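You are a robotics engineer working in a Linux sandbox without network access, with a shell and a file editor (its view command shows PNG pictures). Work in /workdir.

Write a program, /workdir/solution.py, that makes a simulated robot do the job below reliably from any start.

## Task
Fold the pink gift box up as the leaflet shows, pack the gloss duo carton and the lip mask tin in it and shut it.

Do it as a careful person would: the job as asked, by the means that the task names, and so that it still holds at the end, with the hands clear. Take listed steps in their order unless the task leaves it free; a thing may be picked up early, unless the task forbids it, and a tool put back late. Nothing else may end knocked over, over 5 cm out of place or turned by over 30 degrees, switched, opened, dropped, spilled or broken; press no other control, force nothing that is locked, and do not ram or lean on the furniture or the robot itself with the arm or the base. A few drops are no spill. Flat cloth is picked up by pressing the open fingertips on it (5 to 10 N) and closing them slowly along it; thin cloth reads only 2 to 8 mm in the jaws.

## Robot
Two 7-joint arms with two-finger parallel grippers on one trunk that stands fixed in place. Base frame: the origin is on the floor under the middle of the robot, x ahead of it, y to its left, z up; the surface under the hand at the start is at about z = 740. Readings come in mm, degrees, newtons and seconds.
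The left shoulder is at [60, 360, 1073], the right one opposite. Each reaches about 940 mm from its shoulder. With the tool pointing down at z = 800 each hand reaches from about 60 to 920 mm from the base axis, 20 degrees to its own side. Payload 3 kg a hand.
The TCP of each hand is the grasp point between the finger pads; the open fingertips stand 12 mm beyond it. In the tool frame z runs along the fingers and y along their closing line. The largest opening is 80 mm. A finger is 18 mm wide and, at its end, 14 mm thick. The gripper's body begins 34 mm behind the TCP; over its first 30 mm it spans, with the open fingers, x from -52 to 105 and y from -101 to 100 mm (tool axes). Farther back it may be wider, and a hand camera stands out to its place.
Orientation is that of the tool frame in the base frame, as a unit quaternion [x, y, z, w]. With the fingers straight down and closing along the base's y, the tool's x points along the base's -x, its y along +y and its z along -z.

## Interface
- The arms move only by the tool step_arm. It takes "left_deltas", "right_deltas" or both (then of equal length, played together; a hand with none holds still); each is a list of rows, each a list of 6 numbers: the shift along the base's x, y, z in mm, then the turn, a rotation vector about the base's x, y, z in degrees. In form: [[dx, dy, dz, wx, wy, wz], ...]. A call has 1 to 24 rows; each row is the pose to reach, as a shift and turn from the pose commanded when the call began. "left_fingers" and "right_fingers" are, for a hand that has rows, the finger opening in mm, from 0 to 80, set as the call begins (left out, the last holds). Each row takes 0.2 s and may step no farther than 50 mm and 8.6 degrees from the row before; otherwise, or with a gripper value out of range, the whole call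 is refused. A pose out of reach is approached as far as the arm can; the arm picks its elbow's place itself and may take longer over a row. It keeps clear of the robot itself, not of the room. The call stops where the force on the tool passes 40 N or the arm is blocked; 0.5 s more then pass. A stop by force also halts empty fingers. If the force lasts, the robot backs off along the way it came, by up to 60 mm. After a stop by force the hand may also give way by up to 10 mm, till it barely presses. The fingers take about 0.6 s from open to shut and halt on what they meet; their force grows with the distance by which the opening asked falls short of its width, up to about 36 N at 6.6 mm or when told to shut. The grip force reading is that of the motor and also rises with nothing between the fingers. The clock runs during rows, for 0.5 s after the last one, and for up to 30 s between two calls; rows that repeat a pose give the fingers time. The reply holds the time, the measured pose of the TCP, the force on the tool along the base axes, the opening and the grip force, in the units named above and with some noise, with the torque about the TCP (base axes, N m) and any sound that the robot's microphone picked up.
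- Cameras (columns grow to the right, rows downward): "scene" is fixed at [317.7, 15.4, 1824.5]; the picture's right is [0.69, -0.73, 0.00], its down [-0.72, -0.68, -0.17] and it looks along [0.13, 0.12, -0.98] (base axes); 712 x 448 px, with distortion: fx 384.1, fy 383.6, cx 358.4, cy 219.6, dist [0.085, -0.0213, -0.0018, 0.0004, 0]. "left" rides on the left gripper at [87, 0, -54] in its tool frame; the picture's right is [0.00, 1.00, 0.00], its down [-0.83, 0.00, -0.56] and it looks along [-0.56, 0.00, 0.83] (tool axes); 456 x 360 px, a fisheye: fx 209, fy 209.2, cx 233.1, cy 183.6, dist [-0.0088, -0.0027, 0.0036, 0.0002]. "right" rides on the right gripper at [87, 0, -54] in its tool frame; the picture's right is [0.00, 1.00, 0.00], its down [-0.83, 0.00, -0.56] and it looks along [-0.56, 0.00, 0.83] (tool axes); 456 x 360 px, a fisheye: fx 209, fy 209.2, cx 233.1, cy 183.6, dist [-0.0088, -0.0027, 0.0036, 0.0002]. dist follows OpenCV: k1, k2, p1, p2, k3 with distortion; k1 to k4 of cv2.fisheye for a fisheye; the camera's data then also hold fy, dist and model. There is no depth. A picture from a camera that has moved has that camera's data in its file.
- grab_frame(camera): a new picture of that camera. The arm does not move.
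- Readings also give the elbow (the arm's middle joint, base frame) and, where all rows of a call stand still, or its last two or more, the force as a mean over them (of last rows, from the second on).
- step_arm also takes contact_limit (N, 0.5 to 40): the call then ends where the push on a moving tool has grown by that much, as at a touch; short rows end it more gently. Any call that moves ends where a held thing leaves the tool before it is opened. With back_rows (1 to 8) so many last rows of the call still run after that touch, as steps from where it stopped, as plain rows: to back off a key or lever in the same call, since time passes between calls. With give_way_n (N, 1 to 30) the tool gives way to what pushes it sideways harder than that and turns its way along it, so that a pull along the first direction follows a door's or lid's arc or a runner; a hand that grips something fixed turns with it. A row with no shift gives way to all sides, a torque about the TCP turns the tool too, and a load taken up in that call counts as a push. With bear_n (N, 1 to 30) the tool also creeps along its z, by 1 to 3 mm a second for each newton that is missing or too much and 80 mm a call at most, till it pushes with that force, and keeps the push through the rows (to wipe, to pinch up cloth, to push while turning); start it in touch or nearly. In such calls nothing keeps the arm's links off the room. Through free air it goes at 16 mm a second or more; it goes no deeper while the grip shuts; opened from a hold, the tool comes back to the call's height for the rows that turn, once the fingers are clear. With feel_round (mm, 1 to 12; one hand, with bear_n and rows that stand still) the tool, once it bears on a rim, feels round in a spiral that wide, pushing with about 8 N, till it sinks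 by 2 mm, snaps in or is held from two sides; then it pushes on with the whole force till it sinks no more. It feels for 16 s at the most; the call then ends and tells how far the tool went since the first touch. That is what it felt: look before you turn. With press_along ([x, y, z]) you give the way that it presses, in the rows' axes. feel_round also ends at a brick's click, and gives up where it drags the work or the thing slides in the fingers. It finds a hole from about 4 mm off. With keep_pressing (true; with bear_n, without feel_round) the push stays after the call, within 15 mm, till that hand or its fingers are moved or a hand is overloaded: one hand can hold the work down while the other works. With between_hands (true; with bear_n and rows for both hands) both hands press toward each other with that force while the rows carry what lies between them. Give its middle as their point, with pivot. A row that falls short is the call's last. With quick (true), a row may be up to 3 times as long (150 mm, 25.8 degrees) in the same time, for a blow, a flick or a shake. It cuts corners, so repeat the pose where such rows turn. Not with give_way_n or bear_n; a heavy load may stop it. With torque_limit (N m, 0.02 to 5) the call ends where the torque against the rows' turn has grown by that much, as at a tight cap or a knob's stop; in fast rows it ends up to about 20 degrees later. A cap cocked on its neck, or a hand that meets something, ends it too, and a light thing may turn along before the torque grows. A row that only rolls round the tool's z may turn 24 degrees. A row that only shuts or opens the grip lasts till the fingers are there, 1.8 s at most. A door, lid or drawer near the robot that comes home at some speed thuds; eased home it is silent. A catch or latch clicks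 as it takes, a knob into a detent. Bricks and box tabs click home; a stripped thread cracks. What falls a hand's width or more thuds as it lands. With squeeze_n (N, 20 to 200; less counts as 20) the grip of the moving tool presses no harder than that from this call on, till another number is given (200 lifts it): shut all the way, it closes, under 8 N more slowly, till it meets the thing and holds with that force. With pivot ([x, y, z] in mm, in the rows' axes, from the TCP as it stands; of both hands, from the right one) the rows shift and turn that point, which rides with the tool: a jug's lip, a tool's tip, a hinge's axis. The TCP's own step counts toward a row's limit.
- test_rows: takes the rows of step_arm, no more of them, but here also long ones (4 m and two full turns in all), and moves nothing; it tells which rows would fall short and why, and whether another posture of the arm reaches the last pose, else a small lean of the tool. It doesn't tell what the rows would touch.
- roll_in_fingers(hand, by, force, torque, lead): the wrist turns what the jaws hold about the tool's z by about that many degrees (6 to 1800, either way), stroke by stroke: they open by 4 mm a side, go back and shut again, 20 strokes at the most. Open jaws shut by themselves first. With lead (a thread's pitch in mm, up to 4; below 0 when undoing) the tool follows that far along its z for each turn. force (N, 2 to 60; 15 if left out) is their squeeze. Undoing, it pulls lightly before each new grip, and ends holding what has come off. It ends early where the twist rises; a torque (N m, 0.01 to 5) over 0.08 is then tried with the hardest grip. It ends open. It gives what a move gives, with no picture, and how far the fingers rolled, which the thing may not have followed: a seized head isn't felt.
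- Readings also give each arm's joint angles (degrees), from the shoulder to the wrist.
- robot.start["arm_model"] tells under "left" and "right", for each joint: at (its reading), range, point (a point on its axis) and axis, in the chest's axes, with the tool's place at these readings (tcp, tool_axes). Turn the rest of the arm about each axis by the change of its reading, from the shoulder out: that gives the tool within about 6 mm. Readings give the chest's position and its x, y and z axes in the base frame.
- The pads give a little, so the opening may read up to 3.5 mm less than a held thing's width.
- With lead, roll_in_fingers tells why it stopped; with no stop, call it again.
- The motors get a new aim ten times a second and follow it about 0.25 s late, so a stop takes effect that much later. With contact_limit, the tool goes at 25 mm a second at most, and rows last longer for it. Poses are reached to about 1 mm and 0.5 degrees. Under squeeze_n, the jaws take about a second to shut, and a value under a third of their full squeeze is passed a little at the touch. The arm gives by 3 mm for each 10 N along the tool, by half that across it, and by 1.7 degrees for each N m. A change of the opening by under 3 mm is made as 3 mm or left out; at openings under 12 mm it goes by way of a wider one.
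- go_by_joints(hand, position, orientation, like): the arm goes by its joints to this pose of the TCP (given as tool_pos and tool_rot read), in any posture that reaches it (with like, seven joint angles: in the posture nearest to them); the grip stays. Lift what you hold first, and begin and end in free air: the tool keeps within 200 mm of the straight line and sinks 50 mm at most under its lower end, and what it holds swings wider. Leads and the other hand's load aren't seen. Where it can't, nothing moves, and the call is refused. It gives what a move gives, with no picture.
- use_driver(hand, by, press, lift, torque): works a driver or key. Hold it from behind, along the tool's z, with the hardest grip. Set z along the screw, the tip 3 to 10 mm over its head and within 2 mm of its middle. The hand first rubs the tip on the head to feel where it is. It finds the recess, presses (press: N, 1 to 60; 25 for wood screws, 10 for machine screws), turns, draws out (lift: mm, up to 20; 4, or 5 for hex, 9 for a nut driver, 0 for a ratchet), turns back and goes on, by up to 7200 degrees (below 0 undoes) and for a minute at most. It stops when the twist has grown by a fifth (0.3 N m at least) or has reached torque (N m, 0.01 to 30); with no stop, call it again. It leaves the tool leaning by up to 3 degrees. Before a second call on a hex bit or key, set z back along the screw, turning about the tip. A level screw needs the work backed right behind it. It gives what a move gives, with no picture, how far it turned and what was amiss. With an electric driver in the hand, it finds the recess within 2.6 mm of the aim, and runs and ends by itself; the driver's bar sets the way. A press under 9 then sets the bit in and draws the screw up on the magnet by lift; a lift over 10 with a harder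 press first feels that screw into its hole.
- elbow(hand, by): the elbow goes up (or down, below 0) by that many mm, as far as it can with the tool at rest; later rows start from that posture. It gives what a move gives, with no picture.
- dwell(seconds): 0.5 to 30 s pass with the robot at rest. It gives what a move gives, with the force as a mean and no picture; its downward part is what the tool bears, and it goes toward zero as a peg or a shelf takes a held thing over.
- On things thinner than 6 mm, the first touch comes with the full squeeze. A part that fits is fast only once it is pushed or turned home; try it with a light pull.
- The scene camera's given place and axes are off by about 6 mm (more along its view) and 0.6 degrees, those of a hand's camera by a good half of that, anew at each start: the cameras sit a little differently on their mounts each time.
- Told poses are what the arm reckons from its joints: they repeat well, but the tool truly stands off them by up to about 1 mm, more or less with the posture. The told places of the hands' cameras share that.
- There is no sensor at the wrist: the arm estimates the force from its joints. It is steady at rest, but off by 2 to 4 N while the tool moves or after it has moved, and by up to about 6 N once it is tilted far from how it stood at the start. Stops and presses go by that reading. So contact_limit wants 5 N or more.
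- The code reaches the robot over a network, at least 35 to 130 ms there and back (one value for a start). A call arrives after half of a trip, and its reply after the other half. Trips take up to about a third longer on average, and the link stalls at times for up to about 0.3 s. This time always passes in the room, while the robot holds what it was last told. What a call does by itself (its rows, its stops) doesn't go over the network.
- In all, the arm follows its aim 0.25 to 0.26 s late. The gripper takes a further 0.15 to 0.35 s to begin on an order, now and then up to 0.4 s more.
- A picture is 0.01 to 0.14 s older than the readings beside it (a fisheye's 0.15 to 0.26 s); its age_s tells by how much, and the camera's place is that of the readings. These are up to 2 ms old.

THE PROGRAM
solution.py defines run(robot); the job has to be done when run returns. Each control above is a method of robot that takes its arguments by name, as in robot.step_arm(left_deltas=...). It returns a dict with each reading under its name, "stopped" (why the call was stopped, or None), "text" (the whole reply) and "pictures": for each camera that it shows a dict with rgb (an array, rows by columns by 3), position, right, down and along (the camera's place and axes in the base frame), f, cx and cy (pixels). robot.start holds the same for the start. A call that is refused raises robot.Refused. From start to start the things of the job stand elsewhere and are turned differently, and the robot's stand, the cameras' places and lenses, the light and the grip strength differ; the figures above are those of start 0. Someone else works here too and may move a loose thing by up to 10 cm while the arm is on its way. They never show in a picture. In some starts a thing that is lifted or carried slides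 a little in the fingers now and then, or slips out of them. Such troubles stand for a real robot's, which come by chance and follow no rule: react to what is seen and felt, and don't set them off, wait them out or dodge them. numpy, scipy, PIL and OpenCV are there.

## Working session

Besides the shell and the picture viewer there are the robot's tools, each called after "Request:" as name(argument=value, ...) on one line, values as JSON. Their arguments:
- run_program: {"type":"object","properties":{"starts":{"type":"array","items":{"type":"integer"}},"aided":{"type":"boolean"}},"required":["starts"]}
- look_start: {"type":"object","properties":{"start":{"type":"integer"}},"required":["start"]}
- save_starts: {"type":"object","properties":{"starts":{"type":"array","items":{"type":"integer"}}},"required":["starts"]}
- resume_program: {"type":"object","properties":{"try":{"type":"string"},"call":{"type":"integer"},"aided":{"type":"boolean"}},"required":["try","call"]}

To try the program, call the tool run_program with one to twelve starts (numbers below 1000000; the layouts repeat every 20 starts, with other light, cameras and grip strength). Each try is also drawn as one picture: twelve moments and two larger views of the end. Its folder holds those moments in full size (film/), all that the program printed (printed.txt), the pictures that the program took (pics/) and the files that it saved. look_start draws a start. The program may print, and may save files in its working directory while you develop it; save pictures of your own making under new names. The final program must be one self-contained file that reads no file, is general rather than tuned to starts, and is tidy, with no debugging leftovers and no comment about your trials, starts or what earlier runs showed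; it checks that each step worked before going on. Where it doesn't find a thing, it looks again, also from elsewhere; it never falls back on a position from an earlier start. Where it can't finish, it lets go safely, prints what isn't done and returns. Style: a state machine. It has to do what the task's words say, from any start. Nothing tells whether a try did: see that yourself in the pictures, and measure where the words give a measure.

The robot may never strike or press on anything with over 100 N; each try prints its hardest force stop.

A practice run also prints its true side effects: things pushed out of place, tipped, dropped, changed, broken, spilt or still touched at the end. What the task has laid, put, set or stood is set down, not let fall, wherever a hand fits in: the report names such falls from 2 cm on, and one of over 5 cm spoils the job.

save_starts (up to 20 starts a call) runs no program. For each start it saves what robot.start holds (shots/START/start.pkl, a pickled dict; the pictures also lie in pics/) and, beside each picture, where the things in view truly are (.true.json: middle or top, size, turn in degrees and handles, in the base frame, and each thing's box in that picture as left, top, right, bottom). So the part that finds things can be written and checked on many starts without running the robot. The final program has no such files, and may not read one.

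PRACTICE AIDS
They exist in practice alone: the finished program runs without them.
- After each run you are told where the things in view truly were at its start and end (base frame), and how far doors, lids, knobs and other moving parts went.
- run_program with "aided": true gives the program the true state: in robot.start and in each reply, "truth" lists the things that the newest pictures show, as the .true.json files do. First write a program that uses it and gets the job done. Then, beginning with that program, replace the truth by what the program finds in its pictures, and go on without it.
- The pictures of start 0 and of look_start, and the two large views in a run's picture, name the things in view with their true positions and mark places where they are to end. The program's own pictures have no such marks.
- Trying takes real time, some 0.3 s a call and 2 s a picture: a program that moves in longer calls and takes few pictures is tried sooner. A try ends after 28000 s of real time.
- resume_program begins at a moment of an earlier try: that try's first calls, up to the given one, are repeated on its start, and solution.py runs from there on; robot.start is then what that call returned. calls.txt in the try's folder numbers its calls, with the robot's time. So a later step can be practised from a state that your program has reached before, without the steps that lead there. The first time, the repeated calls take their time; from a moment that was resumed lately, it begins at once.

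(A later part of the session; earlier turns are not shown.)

```bash
cd /workdir && cat src/a_base.py src/b_model.py src/c_view.py
```

```text
"""Fold a mailer box from its flat blank, pack a carton and a tin in it and shut it.

Box frame: the origin lies on the table under the middle of the box's floor, v runs toward the
front wall, u across it away from the robot, z up. Lengths are in mm, angles in degrees.
"""
import math
import re
from collections import Counter, namedtuple
from contextlib import suppress
from functools import cached_property

import cv2
import numpy as np
from scipy.spatial.transform import Rotation

TABLE_Z = 740.0
UP = np.array([0.0, 0.0, 1.0])
HANDS = ("left", "right")
NEAR, FAR = -1, 1


class Trouble(Exception):
    """A step went wrong; it may be tried again after a new look."""


class GiveUp(Exception):
    """The job cannot be finished."""


def sin(degrees):
    return math.sin(math.radians(degrees))


def cos(degrees):
    return math.cos(math.radians(degrees))


def unit(vectors):
    vectors = np.asarray(vectors, float)
    return vectors / (np.linalg.norm(vectors, axis=-1, keepdims=True) + 1e-12)


def turn(axis, degrees):
    return Rotation.from_rotvec(unit(axis) * math.radians(degrees))


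def wrap(degrees, period=360):
    return (degrees + period / 2) % period - period / 2


def grid(*axes):
    return np.stack(np.meshgrid(*axes, indexing="ij"), -1)


# ---------------------------------------------------------------- the card

HALF_CARD = 1.3
SIDE_HINGE, SIDE_EDGE = 91.5, 137.0
END_HINGE, EAR_HINGE = 81.5, 78.5
TOP_HINGE, INNER_HINGE, INNER_EDGE = 126.5, 133.5, 177.5
LID_HINGE, FLAP_HINGE, FLAP_EDGE = -127.0, -280.0, -316.0
WING_HINGE, WING_EDGE = 87.0, 123.5
WALL = 45.5


class Panel:
    """A convex piece of the blank. Its outline starts and ends on the crease that carries it."""

    def __init__(self, parent, outward, outline, creases=()):
        self.parent = parent
        self.outline = np.array(outline, float)
        self.pivot = np.r_[self.outline[0], HALF_CARD]
        self.axis = np.cross(np.r_[outward, 0.0], UP)
        sides = np.roll(self.outline, -1, 0) - self.outline
        self.normals = unit(sides[:, ::-1] * [1, -1])
        self.normals *= np.sign(((self.outline - self.outline.mean(0)) * self.normals).sum(1))[:, None]
        self.limits = (self.outline * self.normals).sum(1)
        rim = []
        for i, side in enumerate(sides):
            count = int(np.linalg.norm(side) / 5)
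            is_cut = i not in creases and i != len(sides) - 1
            for k in range(count if count > 1 else 0):
                point = self.outline[i] + side * (k + 1) / (count + 1)
                rim.append((*point, HALF_CARD, *self.normals[i], 0, is_cut))
        self.rim = np.array(rim)
        contour = (self.outline[:, None] + np.linspace(0, 1, 7)[:-1, None] * sides[:, None]).reshape(-1, 2)
        self.contour = np.c_[contour, np.full(len(contour), HALF_CARD)]

    def covers(self, points, margin=0):
        return (points[:, :2] @ self.normals.T <= self.limits + margin).all(1)


def cut_blank():
    def mirrored(half):
        return half + [(-u, v) for u, v in half[::-1]]

    panels = {
        "floor": Panel(None, (0, 1), mirrored([(SIDE_HINGE, -END_HINGE), (SIDE_HINGE, END_HINGE)]), (0, 1, 2)),
        "front": Panel("floor", (0, 1), mirrored([(92, END_HINGE), (92, TOP_HINGE)]), (1,)),
        "top": Panel("front", (0, 1), mirrored([(88, TOP_HINGE), (88, INNER_HINGE)]), (1,)),
        "inner": Panel("top", (0, 1), mirrored([(88.5, INNER_HINGE), (86, INNER_EDGE)])),
        "back": Panel("floor", (0, -1), mirrored([(92, -END_HINGE), (92, LID_HINGE)]), (1,)),
        "lid": Panel("back", (0, -1), mirrored([(WING_HINGE, LID_HINGE), (WING_HINGE, FLAP_HINGE)]), (0, 1, 2)),
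        "flap": Panel("lid", (0, -1), mirrored([(82, FLAP_HINGE), (70.3, FLAP_EDGE)])),
    }
    side = [(SIDE_HINGE, -EAR_HINGE), (SIDE_EDGE, -EAR_HINGE), (SIDE_EDGE, EAR_HINGE), (SIDE_HINGE, EAR_HINGE)]
    front_ear = [(95, EAR_HINGE), (95, 137.5), (124, 137.5), (135, 119), (135, EAR_HINGE)]
    back_ear = [(95, -EAR_HINGE), (95, -130.4), (125, -130.4), (135, -110), (135, -EAR_HINGE)]
    wing = [(WING_HINGE, -132), (101, -139), (114, -154), (WING_EDGE, -174), (WING_EDGE, -259), (WING_HINGE, -273)]
    for e in (NEAR, FAR):
        flip = np.array([e, 1])
        panels["side", e] = Panel("floor", (e, 0), side * flip, (0, 2))
        panels["front ear", e] = Panel(("side", e), (0, 1), front_ear * flip)
        panels["back ear", e] = Panel(("side", e), (0, -1), back_ear * flip)
        panels["wing", e] = Panel("lid", (e, 0), wing * flip)
    tabs = panels["inner"].rim
    panels["inner"].rim = tabs[(tabs[:, 4] < 0.9) | (abs(abs(tabs[:, 0]) - 49) > 21)]
    return panels


PANELS = cut_blank()
CREASES = [name for name in PANELS if name != "floor"]
SIDES, BACK_EARS, FRONT_EARS, WINGS = ([(kind, FAR), (kind, NEAR)] for kind in ("side", "back ear", "front ear", "wing"))


class Box:
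    """Where the box lies and how far each crease is folded."""

    def __init__(self, x, y, heading, folds=None):
        self.pose = np.array([x, y, heading], float)
        self.folds = dict(folds) if folds else dict.fromkeys(CREASES, 0.0)

    @property
    def origin(self):
        return np.r_[self.pose[:2], TABLE_Z]

    @property
    def axes(self):
        v = np.array([cos(self.pose[2]), sin(self.pose[2]), 0])
        u = np.cross(v, UP)
        return np.column_stack([u if u[0] > 0 else -u, v, UP])

    def world(self, points):
        return self.origin + np.asarray(points, float) @ self.axes.T

    def local(self, points):
        return (np.asarray(points, float) - self.origin) @ self.axes

    def offset_from(self, other):
        """How far either end of the blank lies from the other box's, across and along it."""
        ends = np.array([(0, END_HINGE, 0), (0, FLAP_HINGE, 0)])
        return abs(other.local(self.world(ends)) - ends).max(0)[:2]

    def short_of(self, angle, creases):
        return [crease for crease in creases if self.folds[crease] < angle]

    def frames(self):
        """For each panel, the map (R, t) from the flat blank's coordinates to the base frame."""
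        frames = {"floor": (self.axes, self.origin)}
        for name in CREASES:
            panel = PANELS[name]
            R, t = frames[panel.parent]
            fold = cv2.Rodrigues(panel.axis * math.radians(self.folds[name]))[0]
            frames[name] = R @ fold, t + R @ (panel.pivot - fold @ panel.pivot)
        return frames

    def height(self):
        return max((PANELS[name].outline @ R[2, :2]).max() + t[2] for name, (R, t) in self.frames().items()) - TABLE_Z


def first_hit(frames, eye, targets, but=None):
    """Along each ray from the eye, where the card is first met: 1 is at the target, inf nowhere."""
    nearest = np.full(len(targets), np.inf)
    for name, (R, t) in frames.items():
        if name != but:
            start, rays = (eye - t) @ R, (targets - eye) @ R
            along = (HALF_CARD - start[2]) / (rays[:, 2] + 1e-9)
            met = (along > 0) & (along < nearest) & PANELS[name].covers(start + along[:, None] * rays, 0.5)
            nearest[met] = along[met]
    return nearest


# ---------------------------------------------------------------- pictures

def hand_boxes(opening, with_camera):
    """Boxes (low and high corner, tool frame) that enclose a hand."""
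    gap = opening / 2
    boxes = [((-36, -106, -110), (36, 106, -31))]
    for inner, outer, x, z in ((gap - 2, gap + 18, 12, (-12, 14)), (gap + 2, gap + 48, 16, (-36, -8))):
        boxes += [((-x, inner, z[0]), (x, outer, z[1])), ((-x, -outer, z[0]), (x, -inner, z[1]))]
    if with_camera:
        boxes += [((-58, -30, -120), (112, 30, -36)), ((-80, -80, -350), (80, 80, -110))]
    return np.array(boxes, float)


class View:
    """A hand camera's picture, with its colours measured against the grey of the table."""

    def __init__(self, hand, picture, hands, mount):
        self.hand, self.picture = hand, picture
        self.hands = [(p, r.as_matrix(), hand_boxes(w, h != hand)) for h, (p, r, w) in hands.items()]
        self.aim(mount)
        rgb = cv2.GaussianBlur(picture["rgb"].astype(np.float32), (0, 0), 0.7) + 4
        red, blue = np.log(rgb[..., 0] / rgb[..., 1]), np.log(rgb[..., 2] / rgb[..., 1])
        grey = (rgb[..., 1] > 60) & (np.hypot(red, blue) < 0.22)
        red0, blue0 = (np.median(red[grey]), np.median(blue[grey])) if grey.any() else (0.0, 0.0)
        self.red, self.blue = red - red0, blue - blue0
        self.light = np.log(rgb.mean(2))
        hue = np.clip((self.blue + 0.2) / 0.12, 0, 1) * np.clip((0.55 - self.blue) / 0.15, 0, 1)
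        self.pink = np.clip((self.red - 0.08) / 0.16, 0, 1) * hue
        self.rose = (rgb[..., 0] * math.exp(-red0) - rgb[..., 1]) * hue

    def aim(self, mount):
        """Correct the given camera by a shift and a turn in its own axes, and by its arm's error in x and y."""
        axes = np.column_stack([self.picture[k] for k in ("right", "down", "along")])
        self.eye = np.asarray(self.picture["position"]) + axes @ mount[:3] + np.r_[mount[6:], 0]
        self.axes = axes @ cv2.Rodrigues(np.radians(mount[3:6]))[0]

    def project(self, points):
        c, k = self.picture, self.picture["dist"]
        ray = (points - self.eye) @ self.axes
        radius = np.hypot(ray[..., 0], ray[..., 1]) + 1e-9
        angle = np.arctan2(radius, ray[..., 2])
        a2 = angle * angle
        scale = angle * (1 + a2 * (k[0] + a2 * (k[1] + a2 * (k[2] + a2 * k[3])))) / radius
        return ray[..., :2] * scale[..., None] * [c["f"], c["fy"]] + [c["cx"], c["cy"]]

    def in_frame(self, pixels):
        size = np.array(self.light.shape[::-1])
        return (abs(pixels - size / 2) < size / 2 - 5).all(-1) & (np.linalg.norm(pixels - size / 2, axis=-1) < 0.47 * size[0])

    def sees(self, points):
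        """Which points lie in the picture and not behind a hand."""
        seen = self.in_frame(self.project(points))
        for position, R, boxes in self.hands:
            start, rays = (self.eye - position) @ R, (points - self.eye) @ R + 1e-9
            for low, high in boxes:
                a, b = (low - start) / rays, (high - start) / rays
                enter, leave = np.minimum(a, b).max(-1), np.maximum(a, b).min(-1)
                seen &= (enter > leave) | (leave < 0) | (enter > 1)
        return seen

    @cached_property
    def evidence(self):
        """For each pixel, whether it speaks for the card or against it; 0 where a hand is in the way."""
        c = self.picture
        offsets = (grid(*map(np.arange, self.pink.shape))[..., ::-1] - [c["cx"], c["cy"]]) / c["f"]
        angle = np.linalg.norm(offsets[::2, ::2], axis=-1, keepdims=True)
        rays = np.concatenate([unit(offsets[::2, ::2]) * np.sin(angle), np.cos(angle)], -1) @ self.axes.T
        reach = (self.eye[2] - TABLE_Z) / np.maximum(-rays[..., 2:], 0.3)
        seen = cv2.resize(np.uint8(self.sees(self.eye + reach * rays)), self.pink.shape[::-1])
        return (self.pink - 0.5) * seen

    @staticmethod
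    def read(image, pixels):
        flat = pixels.reshape(-1, 2).astype(np.float32)
        rows = np.resize(flat, (len(flat) // 1024 + 1, 1024, 2)) if len(flat) else np.zeros((1, 1, 2), np.float32)
        values = cv2.remap(image.astype(np.float32, copy=False), rows, None, cv2.INTER_LINEAR)
        return values.ravel()[:len(flat)].reshape(pixels.shape[:-1])

    def at(self, image, points):
        return self.read(image, self.project(points))


# ---------------------------------------------------------------- fitting the box to pictures

MOUNT_SPREAD = [3, 3, 5, 0.35, 0.35, 0.35, 0.7, 0.7]

Edges = namedtuple("Edges", "name flat pixels normals open_behind beyond")


def visible_edges(frames, view, names):
    """Points of the panels' rims that show as edges, each with a step outward in the picture.

    A step is a pixel or, seen from close by, about a millimetre."""
    found = []
    for name in names:
        R, t = frames[name]
        rim = PANELS[name].rim
        flat, outward, is_cut = rim[:, :3].copy(), rim[:, 3:6] @ R.T, rim[:, 6] > 0
        rays = unit(flat @ R.T + t - view.eye)
        facing = -rays @ R[:, 2]
        flat[:, 2] += HALF_CARD * np.sign(facing) * is_cut
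        along = np.cross(R[:, 2], outward)
        across = unit(np.cross(rays, along))
        across *= np.sign((across * outward).sum(1))[:, None]
        flat += HALF_CARD * (across @ R) * ~is_cut[:, None]
        points = flat @ R.T + t
        beyond = points + 4 * across
        distance = np.linalg.norm(points - view.eye, axis=1)
        behind = (first_hit(frames, view.eye, beyond, name) - 1) * distance
        keep = (abs(facing) > 0.1) & (first_hit(frames, view.eye, points - across, name) > 1 - 2 / distance)
        keep &= (np.isinf(behind) | (is_cut & (behind > 8))) & view.sees(beyond) & view.sees(points - 3 * across)
        if keep.any():
            points, along, beyond = points[keep], along[keep], beyond[keep]
            pixels = view.project(points)
            normals = unit((view.project(points + along) - pixels)[:, ::-1] * [1, -1])
            normals *= np.sign(((view.project(beyond) - pixels) * normals).sum(1))[:, None]
            normals *= np.maximum(1, 1.1 * view.picture["f"] / distance[keep])[:, None]
            found.append(Edges(name, flat[keep], pixels, normals, np.isinf(behind[keep]), beyond))
    return found


def contrast(view, edges, reach):
    """How much the card's colour falls off across each edge, at offsets up to reach steps."""
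    offsets = np.arange(-reach - 1.5, reach + 1.6, 0.5)
    rose = view.read(view.rose, edges.pixels[:, None] + offsets[:, None] * edges.normals[:, None])
    fall = (rose[:, :-6] - rose[:, 6:]) / np.maximum(rose.max(1, keepdims=True), 8)
    return offsets[3:-3], np.where(edges.open_behind[:, None], fall, abs(fall))


def locate_edges(view, edges, reach):
    """For each edge point, the offset in steps at which the picture has it, and a weight."""
    offsets, fall = contrast(view, edges, reach)
    best = (fall * (1 - 0.3 * (offsets / reach) ** 2)).argmax(1)
    strength = fall[np.arange(len(fall)), best]
    peak = np.maximum(fall - 0.6 * strength[:, None], 0) * (abs(offsets - offsets[best, None]) <= 1.5)
    weight = np.clip((strength - 0.12) / 0.25, 0, 1) * (abs(offsets[best]) < reach)
    return peak @ offsets / (peak.sum(1) + 1e-9), weight * np.where(edges.open_behind, 1, 0.3)


def refine(box, views, creases=(), reaches=(8, 5, 3, 2.5), mounts=None):
    """Fit the box's pose, the given creases and, if given, the camera mounts to the edges seen.

    Returns the share of the box's outline that the pictures bear out."""
    creases, hands = list(creases), list(mounts or ())
    spread = np.r_[np.array([0.8, 0.8, 0.3]) * (30 if hands else 1), [4] * len(creases), MOUNT_SPREAD * len(hands)]
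    values = np.concatenate([box.pose, [box.folds[c] for c in creases]] + [mounts[h] for h in hands])
    prior = np.r_[values[:3 + len(creases)], np.zeros(len(MOUNT_SPREAD) * len(hands))]

    def apply(values):
        box.pose = values[:3].copy()
        box.folds.update(zip(creases, values[3:]))
        for hand, mount in zip(hands, values[3 + len(creases):].reshape(-1, len(MOUNT_SPREAD))):
            mounts[hand] = mount.copy()
        for view in views if hands else ():
            view.aim(mounts[view.hand])
        return box.frames()

    def across(frames):
        return np.concatenate([(view.project(e.flat @ frames[e.name][0].T + frames[e.name][1]) * e.normals).sum(1)
                               / (e.normals ** 2).sum(1) for view, e in seen])

    for reach in reaches:
        frames = apply(values)
        seen = [(view, e) for view in views for e in visible_edges(frames, view, PANELS)]
        outline = np.concatenate([e.open_behind for _, e in seen] + [[]]) > 0
        if outline.sum() < 30:
            return 0.0
        offsets, weights = map(np.concatenate, zip(*(locate_edges(view, e, reach) for view, e in seen)))
        here = across(frames)
        slopes = np.column_stack([(across(apply(values + step)) - here) / 0.05 for step in 0.05 * np.eye(len(values))])
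        change = np.zeros(len(values))
        for scale in np.geomspace(reach, max(0.6, reach / 6), 5):
            misses = offsets - slopes @ change
            weighted = slopes.T * weights / (1 + (misses / scale) ** 2) ** 2
            change = np.linalg.solve(weighted @ slopes + np.diag(spread ** -2.0),
                                     weighted @ offsets + (prior - values) / spread ** 2)
        values = values + change
    apply(values)
    return float(((abs(offsets - slopes @ change) < 1.5) & (weights > 0.3))[outline].mean())


def agreement(box, views, names):
    """How well the pictures bear out the box's silhouette and the edges of the named panels."""
    frames, score = box.frames(), 0.0
    for view in views:
        mask = np.zeros(view.pink.shape, np.uint8)
        for name, (R, t) in frames.items():
            cv2.fillPoly(mask, [np.int32(16 * view.project(PANELS[name].contour @ R.T + t))], 1, shift=4)
        score += (view.evidence * mask).sum() / 8
        for edges in visible_edges(frames, view, names):
            score += (np.minimum(contrast(view, edges, 1)[1].max(1), 0.5) - 0.2).sum()
    return score


def scan_crease(box, views, crease):
    """Set one crease to the angle that suits the pictures best."""
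    carried = [crease]
    carried += (name for name in CREASES if PANELS[name].parent in carried)
    expected = box.folds[crease]

    def score(angle):
        box.folds[crease] = angle
        return agreement(box, views, carried) - min(abs(angle - expected), 30) / 10

    coarse = max(np.r_[expected, np.arange(0, 125, 6)], key=score)
    box.folds[crease] = max(coarse + np.arange(-4, 5, 2), key=score)


def fit(box, views, creases=()):
    """Measure the box's pose and the given creases. Returns the share of its outline that is borne out."""
    share = refine(box, views)
    for _ in range(3 if creases else 0):
        before = dict(box.folds)
        for crease in sorted(creases, key=CREASES.index):
            scan_crease(box, views, crease)
        share = refine(box, views, creases, (4, 3, 2.5))
        if max(abs(box.folds[crease] - before[crease]) for crease in creases) < 8:
            break
    return share
```

```bash
cd /workdir && cat src/d_find.py src/e_arms.py
```

```text
# ---------------------------------------------------------------- finding things on the table

CELL = 5.0
TABLE = grid(np.arange(0, 1100, CELL), np.arange(-850, 950, CELL), [TABLE_Z])[:, :, 0]
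GOOD_HEIGHT = 19.0
CARTON_LENGTH, CARTON_WIDTH, TIN_WIDTH = 115.0, 48.0, 52.0

Place = namedtuple("Place", "centre heading")


def search(box, views, headings):
    """Put the box where, of all places and these headings, its shadow best covers the pink."""
    evidence = [np.float32((view.at(view.pink, TABLE) - 0.5) * view.sees(TABLE)) for view in views]
    evidence = [cv2.copyMakeBorder(image, *[70] * 4, cv2.BORDER_CONSTANT) for image in evidence]
    patch = (box.origin + grid(*[CELL * np.arange(-70, 71)] * 2, [0])).reshape(-1, 3)
    best = -np.inf, box.pose
    for heading in headings:
        frames = Box(*box.pose[:2], heading, box.folds).frames()
        shadows = [np.float32(first_hit(frames, view.eye, patch) < 1).reshape(141, 141) for view in views]
        score = sum(cv2.matchTemplate(image, shadow, cv2.TM_CCORR) for image, shadow in zip(evidence, shadows))
        if score.max() > best[0]:
            best = score.max(), np.r_[TABLE[np.unravel_index(score.argmax(), score.shape)][:2], heading]
    box.pose = best[1]


def find_box(box, views, most_turn=180):
    """Find the box anywhere in view. Returns the share of its outline that is borne out."""
    search(box, views, box.pose[2] + np.arange(-most_turn, most_turn + 1, 10))
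    search(box, views, box.pose[2] + np.arange(-8, 9, 2))
    return refine(box, views, reaches=(10, 6, 4, 2.5, 2.5))


def follow_box(box, views, expected):
    """The box as it now is, with the expected folds measured; None if the pictures do not bear it out."""
    creases = [crease for crease in expected if crease != "inner"]
    guesses = [{**box.folds, **expected}, box.folds] if expected else [box.folds]
    best, least = None, 0.5
    for moved in (False, True):
        for folds in guesses:
            guess = Box(*box.pose, folds)
            if moved:
                find_box(guess, views, 40)
            share = fit(guess, views, creases)
            if share > least:
                best, least = guess, share + 0.1
            if least > 0.95:
                return best
    return best


def lines_across(starts, most_slant):
    """Points along straight lines over the table, by slant, by x at y = 0, and by y."""
    slants = np.tan(np.radians(np.arange(-most_slant, most_slant + 0.1, 1.0)))
    slant, start, y = np.moveaxis(grid(slants, starts, np.arange(-350, 450, 10.0)), -1, 0)
    return np.stack([start + slant * y, y, np.full_like(y, TABLE_Z)], -1)


def find_table_edge(views):
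    """Points along the table's near edge, where the dark floor ends; None if it does not show."""
    lines, steps, counts = lines_across(np.arange(170, 560, 2.0), 12), 0, 1
    for view in views:
        light, seen = np.exp(view.at(view.light, lines)), view.in_frame(view.project(lines))
        step = np.minimum((light[:, 4:] - light[:, :-4]) / np.percentile(light, 80), 0.5)
        steps, counts = steps + (step * seen[:, 2:-2]).sum(-1), counts + seen[:, 2:-2].sum(-1)
    score = steps / counts
    return lines[:, 2:-2][np.unravel_index(score.argmax(), score.shape)] if score.max() > 0.12 else None


def find_leaflet_foot(views, nearest):
    """Points along the dark line on which the leaflet stands; None if it does not show."""
    lines, darks, counts = lines_across(np.arange(nearest, nearest + 300, 4.0), 22), 0, 1e-9
    for view in views:
        dark = cv2.morphologyEx(view.light, cv2.MORPH_BLACKHAT, np.ones((7, 7))) * (view.pink < 0.5)
        seen = view.sees(lines)
        darks, counts = darks + np.minimum(view.at(dark, lines), 0.12) * seen, counts + seen
    marked = darks / counts > 0.05
    score = (darks / counts * marked).sum(-1)
    best = np.unravel_index(score.argmax(), score.shape)
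    return lines[best][marked[best]] if marked[best].sum() > 20 else None


def find_carton(view):
    """The blue patch of the carton's size that shows both at its foot's and at its top's height."""
    coarse = (view.at(view.blue, TABLE + [0, 0, GOOD_HEIGHT / 2]) > 0.6) & view.sees(TABLE)
    density = cv2.blur(np.float32(coarse), (13, 13))
    patch = TABLE[np.unravel_index(density.argmax(), density.shape)] + grid(*[np.arange(-125, 126.0)] * 2, [0])[:, :, 0]
    blue = np.minimum(*(view.at(view.blue, patch + [0, 0, z]) for z in (1, GOOD_HEIGHT))) > 0.55
    blue = cv2.morphologyEx(np.uint8(blue & view.sees(patch)), cv2.MORPH_CLOSE, np.ones((9, 9)))
    count, labels, stats, _ = cv2.connectedComponentsWithStats(blue)
    if count < 2:
        return None
    spots = patch[labels == 1 + stats[1:, cv2.CC_STAT_AREA].argmax(), :2]
    centre, (a, b), angle = cv2.minAreaRect(np.float32(spots))
    if abs(max(a, b) - CARTON_LENGTH) > 14 or abs(min(a, b) - CARTON_WIDTH) > 12:
        return None
    return Place(np.array(centre), wrap(angle if a > b else angle + 90, 180))


def find_tin(view):
    """The pale disc of the tin's size, darker all round, with pink print in its middle."""
    rays = np.array([(cos(a), sin(a), 0) for a in range(0, 360, 15)])
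    centres = TABLE[view.sees(TABLE)] + [0, 0, GOOD_HEIGHT]
    middle, inner, outer = (view.project(centres[:, None] + radius * rays) for radius in (7, 19, TIN_WIDTH / 2 + 4))
    step = np.clip(view.read(view.light, inner) - view.read(view.light, outer), -0.2, 0.4)
    red = view.read(view.red, inner)
    tint = np.hypot(red, view.read(view.blue, inner)).mean(1)
    printed = view.read(view.red, middle).mean(1) - red.mean(1)
    score = (step.mean(1) - 0.7 * step.std(1) - np.maximum(tint - 0.1, 0)) * np.clip(printed / 0.04, 0, 1)
    if score.max() < 0.11:
        return None
    centre = centres[score.argmax()]
    radii = np.arange(TIN_WIDTH / 2 - 8, TIN_WIDTH / 2 + 8, 0.5)
    for _ in range(3):
        light = view.at(view.light, centre + radii[:, None, None] * rays)
        rim = radii[2:-2][(light[:-4] - light[4:]).argmax(0)]
        kept = abs(rim - np.median(rim)) < 5
        centre[:2] += np.linalg.lstsq(np.c_[rays[kept, :2], np.ones(kept.sum())], rim[kept], rcond=None)[0][:2]
    return Place(centre[:2], None)


# ---------------------------------------------------------------- the arms

MOST_ROWS = 24
FINGERTIP = 12.0
CAMERA_PLACE, CAMERA_TILT = np.array([87.0, 0.0, -54.0]), 34.2

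Pose = namedtuple("Pose", "position rotation")


def oriented(z, x):
    return Rotation.from_matrix(np.column_stack([x, np.cross(z, x), z]))


def camera_at(eye, ahead, tilt):
    """The tool pose that has the camera look down from the eye, tilted ahead, where the fingers are."""
    ahead, tilt = np.asarray(ahead, float), tilt - CAMERA_TILT
    rotation = oriented(ahead * sin(tilt) - UP * cos(tilt), -ahead * cos(tilt) - UP * sin(tilt))
    return Pose(eye - rotation.apply(CAMERA_PLACE), rotation)


def shifted(pose, shift):
    return Pose(pose.position + shift, pose.rotation)


def difference(start, goal):
    """The shift and the turn from one pose to another, as step_arm takes them."""
    return np.r_[goal.position - start.position, (goal.rotation * start.rotation.inv()).as_rotvec(degrees=True)].tolist()


def rows_along(start, way, step, twist):
    rows = []
    for goal in way:
        shift, spin = np.reshape(difference(start, goal), (2, 3))
        count = math.ceil(max(1, np.linalg.norm(shift) / step, np.linalg.norm(spin) / twist))
        rows += [Pose(start.position + k * shift, Rotation.from_rotvec(k * spin, degrees=True) * start.rotation)
                 for k in np.linspace(0, 1, count + 1)[1:]]
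        start = goal
    return rows


class Arms:
    """Moves the hands along lists of poses and keeps the latest readings."""

    def __init__(self, robot):
        self.robot, self.reply = robot, robot.start
        self.errors = dict.fromkeys(HANDS, 0.0)
        self.aims = {hand: self.pose(hand) for hand in HANDS}
        self.clicks = 0
        self.carrying = None

    def pose(self, hand):
        return Pose(np.add(self.reply[f"{hand}_tool_pos"], self.errors[hand]), Rotation.from_quat(self.reply[f"{hand}_tool_rot"]))

    def opening(self, hand):
        return self.reply[f"{hand}_gripper_width"]

    def grips(self, hand):
        return self.opening(hand) > 1.5 and self.reply[f"{hand}_grasp_force"] > 6

    def force(self, hand):
        return np.array(self.reply[f"{hand}_force"], float)

    def take_bearings(self, hands):
        """Reckon the next moves from where these hands stand."""
        self.aims.update({hand: self.pose(hand) for hand in hands})

    def picture(self, hand):
        return self.robot.grab_frame(camera=hand)["pictures"][hand]

    def call(self, control, **arguments):
        try:
            self.reply = getattr(self.robot, control)(**arguments)
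        except self.robot.Refused as refusal:
            raise Trouble(f"{control} was refused: {refusal}") from refusal
        self.clicks += self.reply["text"].count("click")

    def move(self, ways, fingers=None, step=40, twist=7.5, settle=0, leeway=12, **options):
        """Play each hand's way, all together. Only a move with a contact_limit may end early, at a touch."""
        rows = {hand: rows_along(self.aims[hand], way, step, twist) for hand, way in ways.items()}
        count = max(map(len, rows.values())) + settle
        rows = {hand: (poses + poses[-1:] * count)[:count] for hand, poses in rows.items()}
        deltas = {f"{hand}_deltas": [difference(self.aims[hand], pose) for pose in poses[:MOST_ROWS]] for hand, poses in rows.items()}
        self.call("step_arm", **deltas, **{f"{hand}_fingers": width for hand, width in (fingers or {}).items()}, **options)
        done, stop = min(count, MOST_ROWS), self.reply["stopped"]
        if stop:
            rows = {hand: rows.get(hand, [self.aims[hand]] * count) for hand in HANDS}
            self.take_bearings(HANDS)
            if "contact_limit" in options and "left the tool" not in stop:
                return
            if self.carrying or "left the tool" not in stop:
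                raise Trouble(f"the arm {stop}")
            done = min(int(re.search(r"\d+", stop).group()), count) - 1
        else:
            self.aims.update({hand: poses[done - 1] for hand, poses in rows.items()})
            short = [hand for hand in rows if f"{hand} hand out of reach" in self.reply["text"]]
            self.take_bearings(rows if "bear_n" in options else short)
            if any(np.linalg.norm(self.aims[hand].position - rows[hand][done - 1].position) > leeway for hand in short):
                raise Trouble("a pose is out of reach")
        if done < count:
            self.move({hand: poses[done:] for hand, poses in rows.items()}, None, 45, 8, 0, leeway, **options)

    def touches(self, hand, pose, force, step):
        """Feel toward a pose. Returns whether something was met on the way."""
        self.move({hand: [pose]}, step=step, settle=1, contact_limit=force)
        return bool(self.reply["stopped"])

    def set_fingers(self, hand, opening, settle=5):
        self.move({hand: [self.aims[hand]]}, {hand: opening}, settle=settle)
        return self.opening(hand)

    def lift(self, hand, height=80):
        self.move({hand: [shifted(self.aims[hand], UP * z) for z in (10, height)]})

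    def wait(self, seconds):
        self.call("dwell", seconds=seconds)
```

```bash
cd /workdir && cat src/f_bench.py
```

```text
# ---------------------------------------------------------------- looking at the box and handling it

Good = namedtuple("Good", "name find hand length width offset heading")
GOODS = (Good("gloss duo carton", find_carton, "left", CARTON_LENGTH, CARTON_WIDTH, 27, -90),
         Good("lip mask tin", find_tin, "right", TIN_WIDTH, TIN_WIDTH, 42, 0))
GRIP_HEIGHT = 5.0


class Bench:
    """What the robot knows of the table, and the hand movements that the job is made of."""

    def __init__(self, robot):
        self.arms = Arms(robot)
        self.mounts = {hand: np.zeros(len(MOUNT_SPREAD)) for hand in HANDS}
        self.front, self.rear = HANDS
        self.box = Box(0, 0, 90)
        self.station = None
        self.expected = {}
        self.places = {}

    def end_of(self, hand):
        return 1 if hand == self.front else -1

    def fingertips_at(self, point, along, camera_side, spot):
        axes = self.box.axes
        return Pose(self.box.world(point) - axes @ (spot + FINGERTIP * along), oriented(axes @ along, axes @ camera_side))

    def abreast(self, hand, point, lean=35, roll=0, top=-9, far=0):
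        """Fingers side by side across the box, the hand leaning to its own end with the camera on top.

        The point is met by the spot of the fingertips that lies so far to the top and the far side."""
        end = self.end_of(hand)
        along, camera_side, across = turn((0, 1, 0), roll).apply(
            [(0, -end * sin(lean), -cos(lean)), (0, -end * cos(lean), sin(lean)), (1, 0, 0)])
        return self.fingertips_at(point, along, camera_side, top * camera_side + far * across)

    def in_line(self, point, lean=0, ahead=0):
        """One finger ahead of the other along the box, the hand leaning toward the front."""
        along, across = turn((1, 0, 0), -lean).apply([(0, 0, -1), (0, 1, 0)])
        return self.fingertips_at(point, along, np.array([-1.0, 0, 0]), ahead * across)

    def way_to(self, hand, goal):
        """A way to the goal that passes over all of the box."""
        clear = TABLE_Z + self.box.height() + 65
        return [shifted(pose, UP * max(0, clear - pose.position[2])) for pose in (self.arms.aims[hand], goal)] + [goal]

    def look(self, hands=HANDS):
        state = {hand: (*self.arms.pose(hand), self.arms.opening(hand)) for hand in HANDS}
        return [View(hand, self.arms.picture(hand), state, self.mounts[hand]) for hand in hands]

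    def track(self, views, expected=None):
        """Bring the box's pose and the expected folds up to date. Returns how far the box has moved."""
        before, found = self.box, follow_box(self.box, views, expected or {})
        if not found:
            raise Trouble("the box is not to be made out")
        self.box = found
        return found.offset_from(before).max()

    def confirm(self, hands, expected=None):
        """Look from where these hands are, to make sure that the box is still about where it was."""
        if self.track(self.look(hands), expected) > 15:
            raise Trouble("the box has moved")

    def inspect(self):
        """Look at the box from above with both hands and measure the folds that were being worked on."""
        folds = {**self.box.folds, **self.expected}
        eyes = {self.front: 100 if folds["top"] > 45 > folds["front"] + 25 else 170, self.rear: -400 if folds["back"] > 20 else -240}
        ways = {hand: self.way_to(hand, camera_at(self.box.world((30, v, 260)), self.end_of(hand) * self.box.axes[:, 1], -11))
                for hand, v in eyes.items()}
        self.arms.move(ways, dict.fromkeys(HANDS, 80), settle=1, leeway=150)
        self.track(self.look(), self.expected)
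        self.expected = {}

    def hover(self, goals, fingers):
        """Bring hands to their goals over the box, and see that it has not moved meanwhile."""
        self.arms.move({hand: [goal] for hand, goal in goals.items()}, fingers, settle=2)
        self.arms.take_bearings(goals)
        self.confirm(list(goals))

    def press(self, hand, pose_at, force):
        """Bear down with this force on what lies at height 0 of pose_at(height)."""
        self.arms.move({hand: [pose_at(5)]})
        idle, height = min(self.arms.force(hand)[2], 3), 0.7 - force / 5
        for _ in range(5):
            self.arms.move({hand: [pose_at(height)]}, step=3, settle=1)
            missing = force - (self.arms.force(hand)[2] - idle)
            if missing < 2.5:
                break
            height -= missing / 4
        if missing > force / 2:
            raise Trouble("the hand finds nothing to bear on")

    def hold(self, hand, u, v, force=24, lean=42, opening=60):
        """Keep a flat part of the card down on the table with the fingertips."""
        def pose_at(height):
            return self.abreast(hand, (u, v, 2 * HALF_CARD + height), lean)

        self.hover({hand: pose_at(75)}, {hand: opening})
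        self.press(hand, pose_at, force)
        self.confirm([hand])

    def drag(self):
        """Slide the box to its station under the fingertips of both hands, which slip and so go a little farther."""
        marks = {self.front: -138, self.rear: -300} if self.box.height() > 10 else {self.front: 60, self.rear: -180}

        def fingertips(hand, box, height):
            outward, lean = self.end_of(hand) * self.station.axes[:, 1], 20 if hand == self.front else 40
            along, camera_side = -outward * sin(lean) - UP * cos(lean), -outward * cos(lean) + UP * sin(lean)
            point = box.world((0, marks[hand], 2 * HALF_CARD + height))
            return Pose(point - FINGERTIP * along + 9 * camera_side, oriented(along, camera_side))

        self.hover({hand: fingertips(hand, self.box, 70) for hand in HANDS}, dict.fromkeys(HANDS, 0))
        self.arms.move({hand: [fingertips(hand, self.box, height) for height in (6, 0)] for hand in HANDS}, step=20)
        change = self.station.pose - self.box.pose
        change[2] = wrap(change[2])
        steps = np.linspace(0, 1, 2 + int(np.linalg.norm(change * (1, 1, 4)) / 4))
        between = [Box(*(self.box.pose + k * change), self.box.folds) for k in np.r_[0, 0, steps][:, None] * (1.2, 1.1, 1.5)]
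        self.arms.move({hand: [fingertips(hand, box, 0) for box in between] for hand in HANDS}, bear_n=8, press_along=[0, 0, -1])
        self.box.pose += change

    def break_flanks(self, flanks, v, hinge, length):
        """Push in on the edges of flat flanks and lift them, which breaks their creases.

        Two opposite flanks are pushed against each other, a single one against a holding hand."""
        def along(stops):
            return {hand: [self.abreast(hand, (e * u, v + e * (28 + apart), z), 40, e * roll, far=e * 40) for u, z, roll, apart in stops]
                    for hand, e in pushers.items()}

        arms, edge = self.arms, hinge + length
        pushers = {self.front if e == FAR else self.rear: e for _, e in flanks}
        for holder in set(HANDS) - set(pushers):
            self.hold(holder, self.end_of(holder) * 62, v + self.end_of(holder) * 28, 28, 40, 0)
        self.hover({hand: way[0] for hand, way in along([(edge + 13, 100, 3, 30)]).items()}, dict.fromkeys(pushers, 80))
        arms.move(along([(edge + 9, 8, 3, 0)]))
        arms.move(along([(edge + 5, -1, 3, 0)]), step=2, settle=1)
        arms.move(along([(edge - 7, -1.5, 3, 0), (edge - 7, -1.5, 3, 0), (edge - 9, 4, -2, 0)]), step=1.5, settle=2)
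        arms.move(along([(hinge - 11 + length * cos(a), length * sin(a), -2, 0) for a in range(10, 45, 5)]), step=5, settle=1)
        arms.move(along([(edge + 4, length * sin(40), 0, 0), (edge + 10, 70, 0, 20)]), step=10)

    def fold_over(self, hand, pose_at, hinge, length, slope, angle):
        """Get a finger under a raised panel, stand it up and hold it past upright so that it sets.

        pose_at(x, z) puts the finger's pad at x, measured outward, and height z."""
        reach, rising = length - 11, []
        for a in range(20, 91, 10):
            z = min(max(5, length * sin(a) - 10), reach)
            slant = (length * sin(a) - z) * math.tan(math.radians(min(slope, 90 - a)))
            rising.append(pose_at(hinge + length * cos(a) - slant - 2 + 4 * sin(a), z))
        over = [pose_at(hinge + reach * cos(a) + 2 * sin(a), reach * sin(a) + 2 - 2 * cos(a)) for a in np.linspace(100, angle, 6)]
        self.arms.move({hand: [pose_at(hinge + length + 10, 75)]}, {hand: 60})
        self.arms.move({hand: [pose_at(hinge + length + 8, 5)]})
        self.arms.move({hand: rising}, step=5, settle=1)
        self.arms.move({hand: over}, step=8)
        self.arms.wait(4)
        self.arms.move({hand: over[::-1] + [pose_at(hinge + 10, reach), pose_at(hinge + 24, reach)]}, step=8)
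        self.arms.move({hand: [pose_at(hinge + 24, 75)]}, step=20)

    def fold_flank(self, e, v, hinge, length, angle):
        self.fold_over(self.rear, lambda u, z: self.abreast(self.rear, (e * u, v, z), 35, e * 12, far=e * 30),
                       hinge, length, 12, angle)

    def fold_ear(self, hand, e, start, angle):
        """Sweep the outer finger round a corner of the floor, so that the ear there turns inward.

        It pushes low down, or the side wall would lean in and jam the ear on the card below."""
        def pose_at(a, off=10.5, above=0):
            point = 91 - 43 * sin(a) + off * cos(a), EAR_HINGE + 43 * cos(a) + off * sin(a), np.interp(a, [90, 140], [11, 24]) + above
            return self.abreast(hand, np.multiply(point, (e, self.end_of(hand), 1)), 30, top=0, far=e * 27)

        over = [pose_at(a) for a in np.linspace(100, angle, 6)]
        self.arms.move({hand: [pose_at(start, 26, 75), pose_at(start, 26)]}, {hand: 40})
        self.arms.move({hand: [pose_at(a) for a in np.arange(start, 95, 10)] + over}, step=10)
        self.arms.wait(4)
        self.arms.move({hand: over[::-1] + [pose_at(90), pose_at(80), pose_at(70), pose_at(70, above=75)]}, step=15)

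    def straighten_side(self, hand, e):
        stops = (124, 75), (124, 32), (105, 32), (119, 32), (119, 75)
        way = [self.abreast(hand, (e * u, self.end_of(hand) * 50, z), 30, top=0) for u, z in stops]
        self.arms.move({hand: way[:2]}, {hand: 0})
        self.arms.move({hand: way[2:3]}, step=6, settle=1)
        self.arms.move({hand: way[3:]}, step=15)

    def tray_grip(self, angle):
        """The front hand's pose on the front wall when the tray's rear is tipped up by this angle."""
        return self.in_line((0, END_HINGE - 3.5 + 28 * sin(angle), 28 + min(angle, 1)), angle)

    def grip_tray(self):
        self.hover({self.front: self.in_line((0, 78, 100))}, {self.front: 40})
        self.arms.move({self.front: [self.tray_grip(0)]}, step=15)
        if not 4 < self.arms.set_fingers(self.front, 0) < 16:
            raise Trouble("the front wall is not between the fingers")

    def draw_tray(self):
        """Draw the box to its station by its front wall."""
        self.grip_tray()
        self.box.pose = self.station.pose.copy()
        self.arms.move({self.front: [shifted(self.arms.aims[self.front], UP), self.tray_grip(2)]}, step=15, twist=2)
        self.arms.move({self.front: [self.tray_grip(0)]})
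        self.arms.set_fingers(self.front, 40)

    def slip_under_lid(self, u, v, opening):
        """Tip the tray up by its front wall, slide the rear fingers under the lid's end and set it down."""
        arms, front, rear = self.arms, self.front, self.rear
        self.grip_tray()
        arms.move({front: [self.tray_grip(7)]}, twist=2)
        nose = [self.abreast(rear, (u, *point), 42, top=9) for point in ((-336, 100), (-336, 15), (v, 14))]
        arms.move({rear: nose[:2]}, {rear: opening}, step=25)
        blocked = not arms.grips(front) or arms.touches(rear, nose[2], 8, step=5)
        arms.move({front: [self.tray_grip(0)]}, twist=2)
        if blocked:
            raise Trouble("the fingers do not get under the lid")

    def under_lid(self, angle):
        """The rear fingers under the lid while it swings up with the back wall."""
        point = 0, -END_HINGE - 185 * cos(angle) - HALF_CARD * sin(angle), 185 * sin(angle) - max(0, 14 - angle / 3)
        return self.abreast(self.rear, point, min(60, 42 + angle / 2), top=9)

    def swing_lid(self, start, angle, rest):
        """Raise the lid with the rear fingers, hold it so that the back crease sets, and let it sink again."""
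        arms, rear = self.arms, self.rear
        arms.move({rear: [self.under_lid(a) for a in np.r_[start:angle:10, angle]]}, step=15)
        arms.wait(5)
        away = self.abreast(rear, (0, -340, 185 * sin(rest - 18) + 15), 45, top=9)
        arms.move({rear: [self.under_lid(a) for a in np.linspace(angle, rest - 12, 7)] + [away]}, step=20)

    def over_good(self, place, height):
        """Fingers down, astride a good that lies along the place's heading with its underside at this height."""
        return Pose(np.r_[place.centre, TABLE_Z + height + GRIP_HEIGHT + FINGERTIP],
                    oriented(-UP, (-cos(place.heading), -sin(place.heading), 0)))

    def find_good(self, good):
        """Look for a good from over where it was last seen, then from farther up and around."""
        arms, hand = self.arms, good.hand
        last = self.places.get(good.name, np.array([500.0, 350.0 if hand == "left" else -300.0]))
        for dx, dy, z in ((-60, 0, 240), (-80, 60, 400), (-80, -120, 420), (-20, 150, 420)):
            goal = camera_at(np.r_[last + (dx, dy), TABLE_Z + z], (1, 0, 0), 25)
            arms.move({hand: self.way_to(hand, goal)}, {hand: 80}, settle=1, leeway=150)
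            place = good.find(self.look([hand])[0])
            if place:
                self.places[good.name] = place.centre
                return place
        raise Trouble(f"the {good.name} is not to be seen")

    def pick(self, good, place):
        arms, hand = self.arms, good.hand
        for _ in range(4):
            aim = Place(place.centre, place.heading or 0)
            arms.move({hand: [self.over_good(aim, 70)]}, {hand: 80}, settle=1)
            place = good.find(self.look([hand])[0])
            if not place:
                raise Trouble(f"the {good.name} is no longer under the hand")
            self.places[good.name] = place.centre
            if np.linalg.norm(place.centre - aim.centre) < 10:
                break
        place = Place(place.centre, aim.heading + wrap((place.heading or 0) - aim.heading, 180))
        arms.move({hand: [self.over_good(place, 25)]}, step=15)
        if arms.touches(hand, self.over_good(place, 0), 10, step=5):
            raise Trouble(f"the fingers do not pass round the {good.name}")
        if abs(arms.set_fingers(hand, 0, settle=8) - good.width + 2) > 5:
            raise Trouble(f"the {good.name} is not between the fingers")
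        arms.carrying = good
        arms.move({hand: [shifted(arms.aims[hand], UP * 14)]}, step=6)

    def carry(self, good, stops):
        """Carry the held good through stops, each a place and the height of its underside."""
        for place, height in stops:
            try:
                self.arms.move({good.hand: [self.over_good(place, height)]}, step=25, twist=6)
            finally:
                self.places[good.name] = self.arms.pose(good.hand).position[:2]
            if not self.arms.grips(good.hand):
                raise Trouble(f"the {good.name} has slipped out")

    def set_down(self, good, floor=0):
        """Lower the held good till it stands on something, and let it go."""
        arms, hand = self.arms, good.hand
        position, rotation = arms.aims[hand]
        arms.carrying = None
        if arms.grips(hand):
            arms.touches(hand, Pose(np.r_[position[:2], TABLE_Z + floor + GRIP_HEIGHT + FINGERTIP - 2], rotation), 6, step=4)
        arms.set_fingers(hand, good.width + 9)
        arms.lift(hand, 90)

    def let_go(self):
        """Put down what is carried, open what grips, and back both hands out along their fingers."""
        arms = self.arms
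        arms.take_bearings(HANDS)
        if arms.carrying:
            self.set_down(arms.carrying)
        for hand in filter(arms.grips, HANDS):
            arms.set_fingers(hand, min(80, arms.opening(hand) + 25))
        arms.move({hand: [shifted(aim, aim.rotation.apply((0, 0, -50)))] for hand, aim in arms.aims.items()}, step=10, leeway=60)
```

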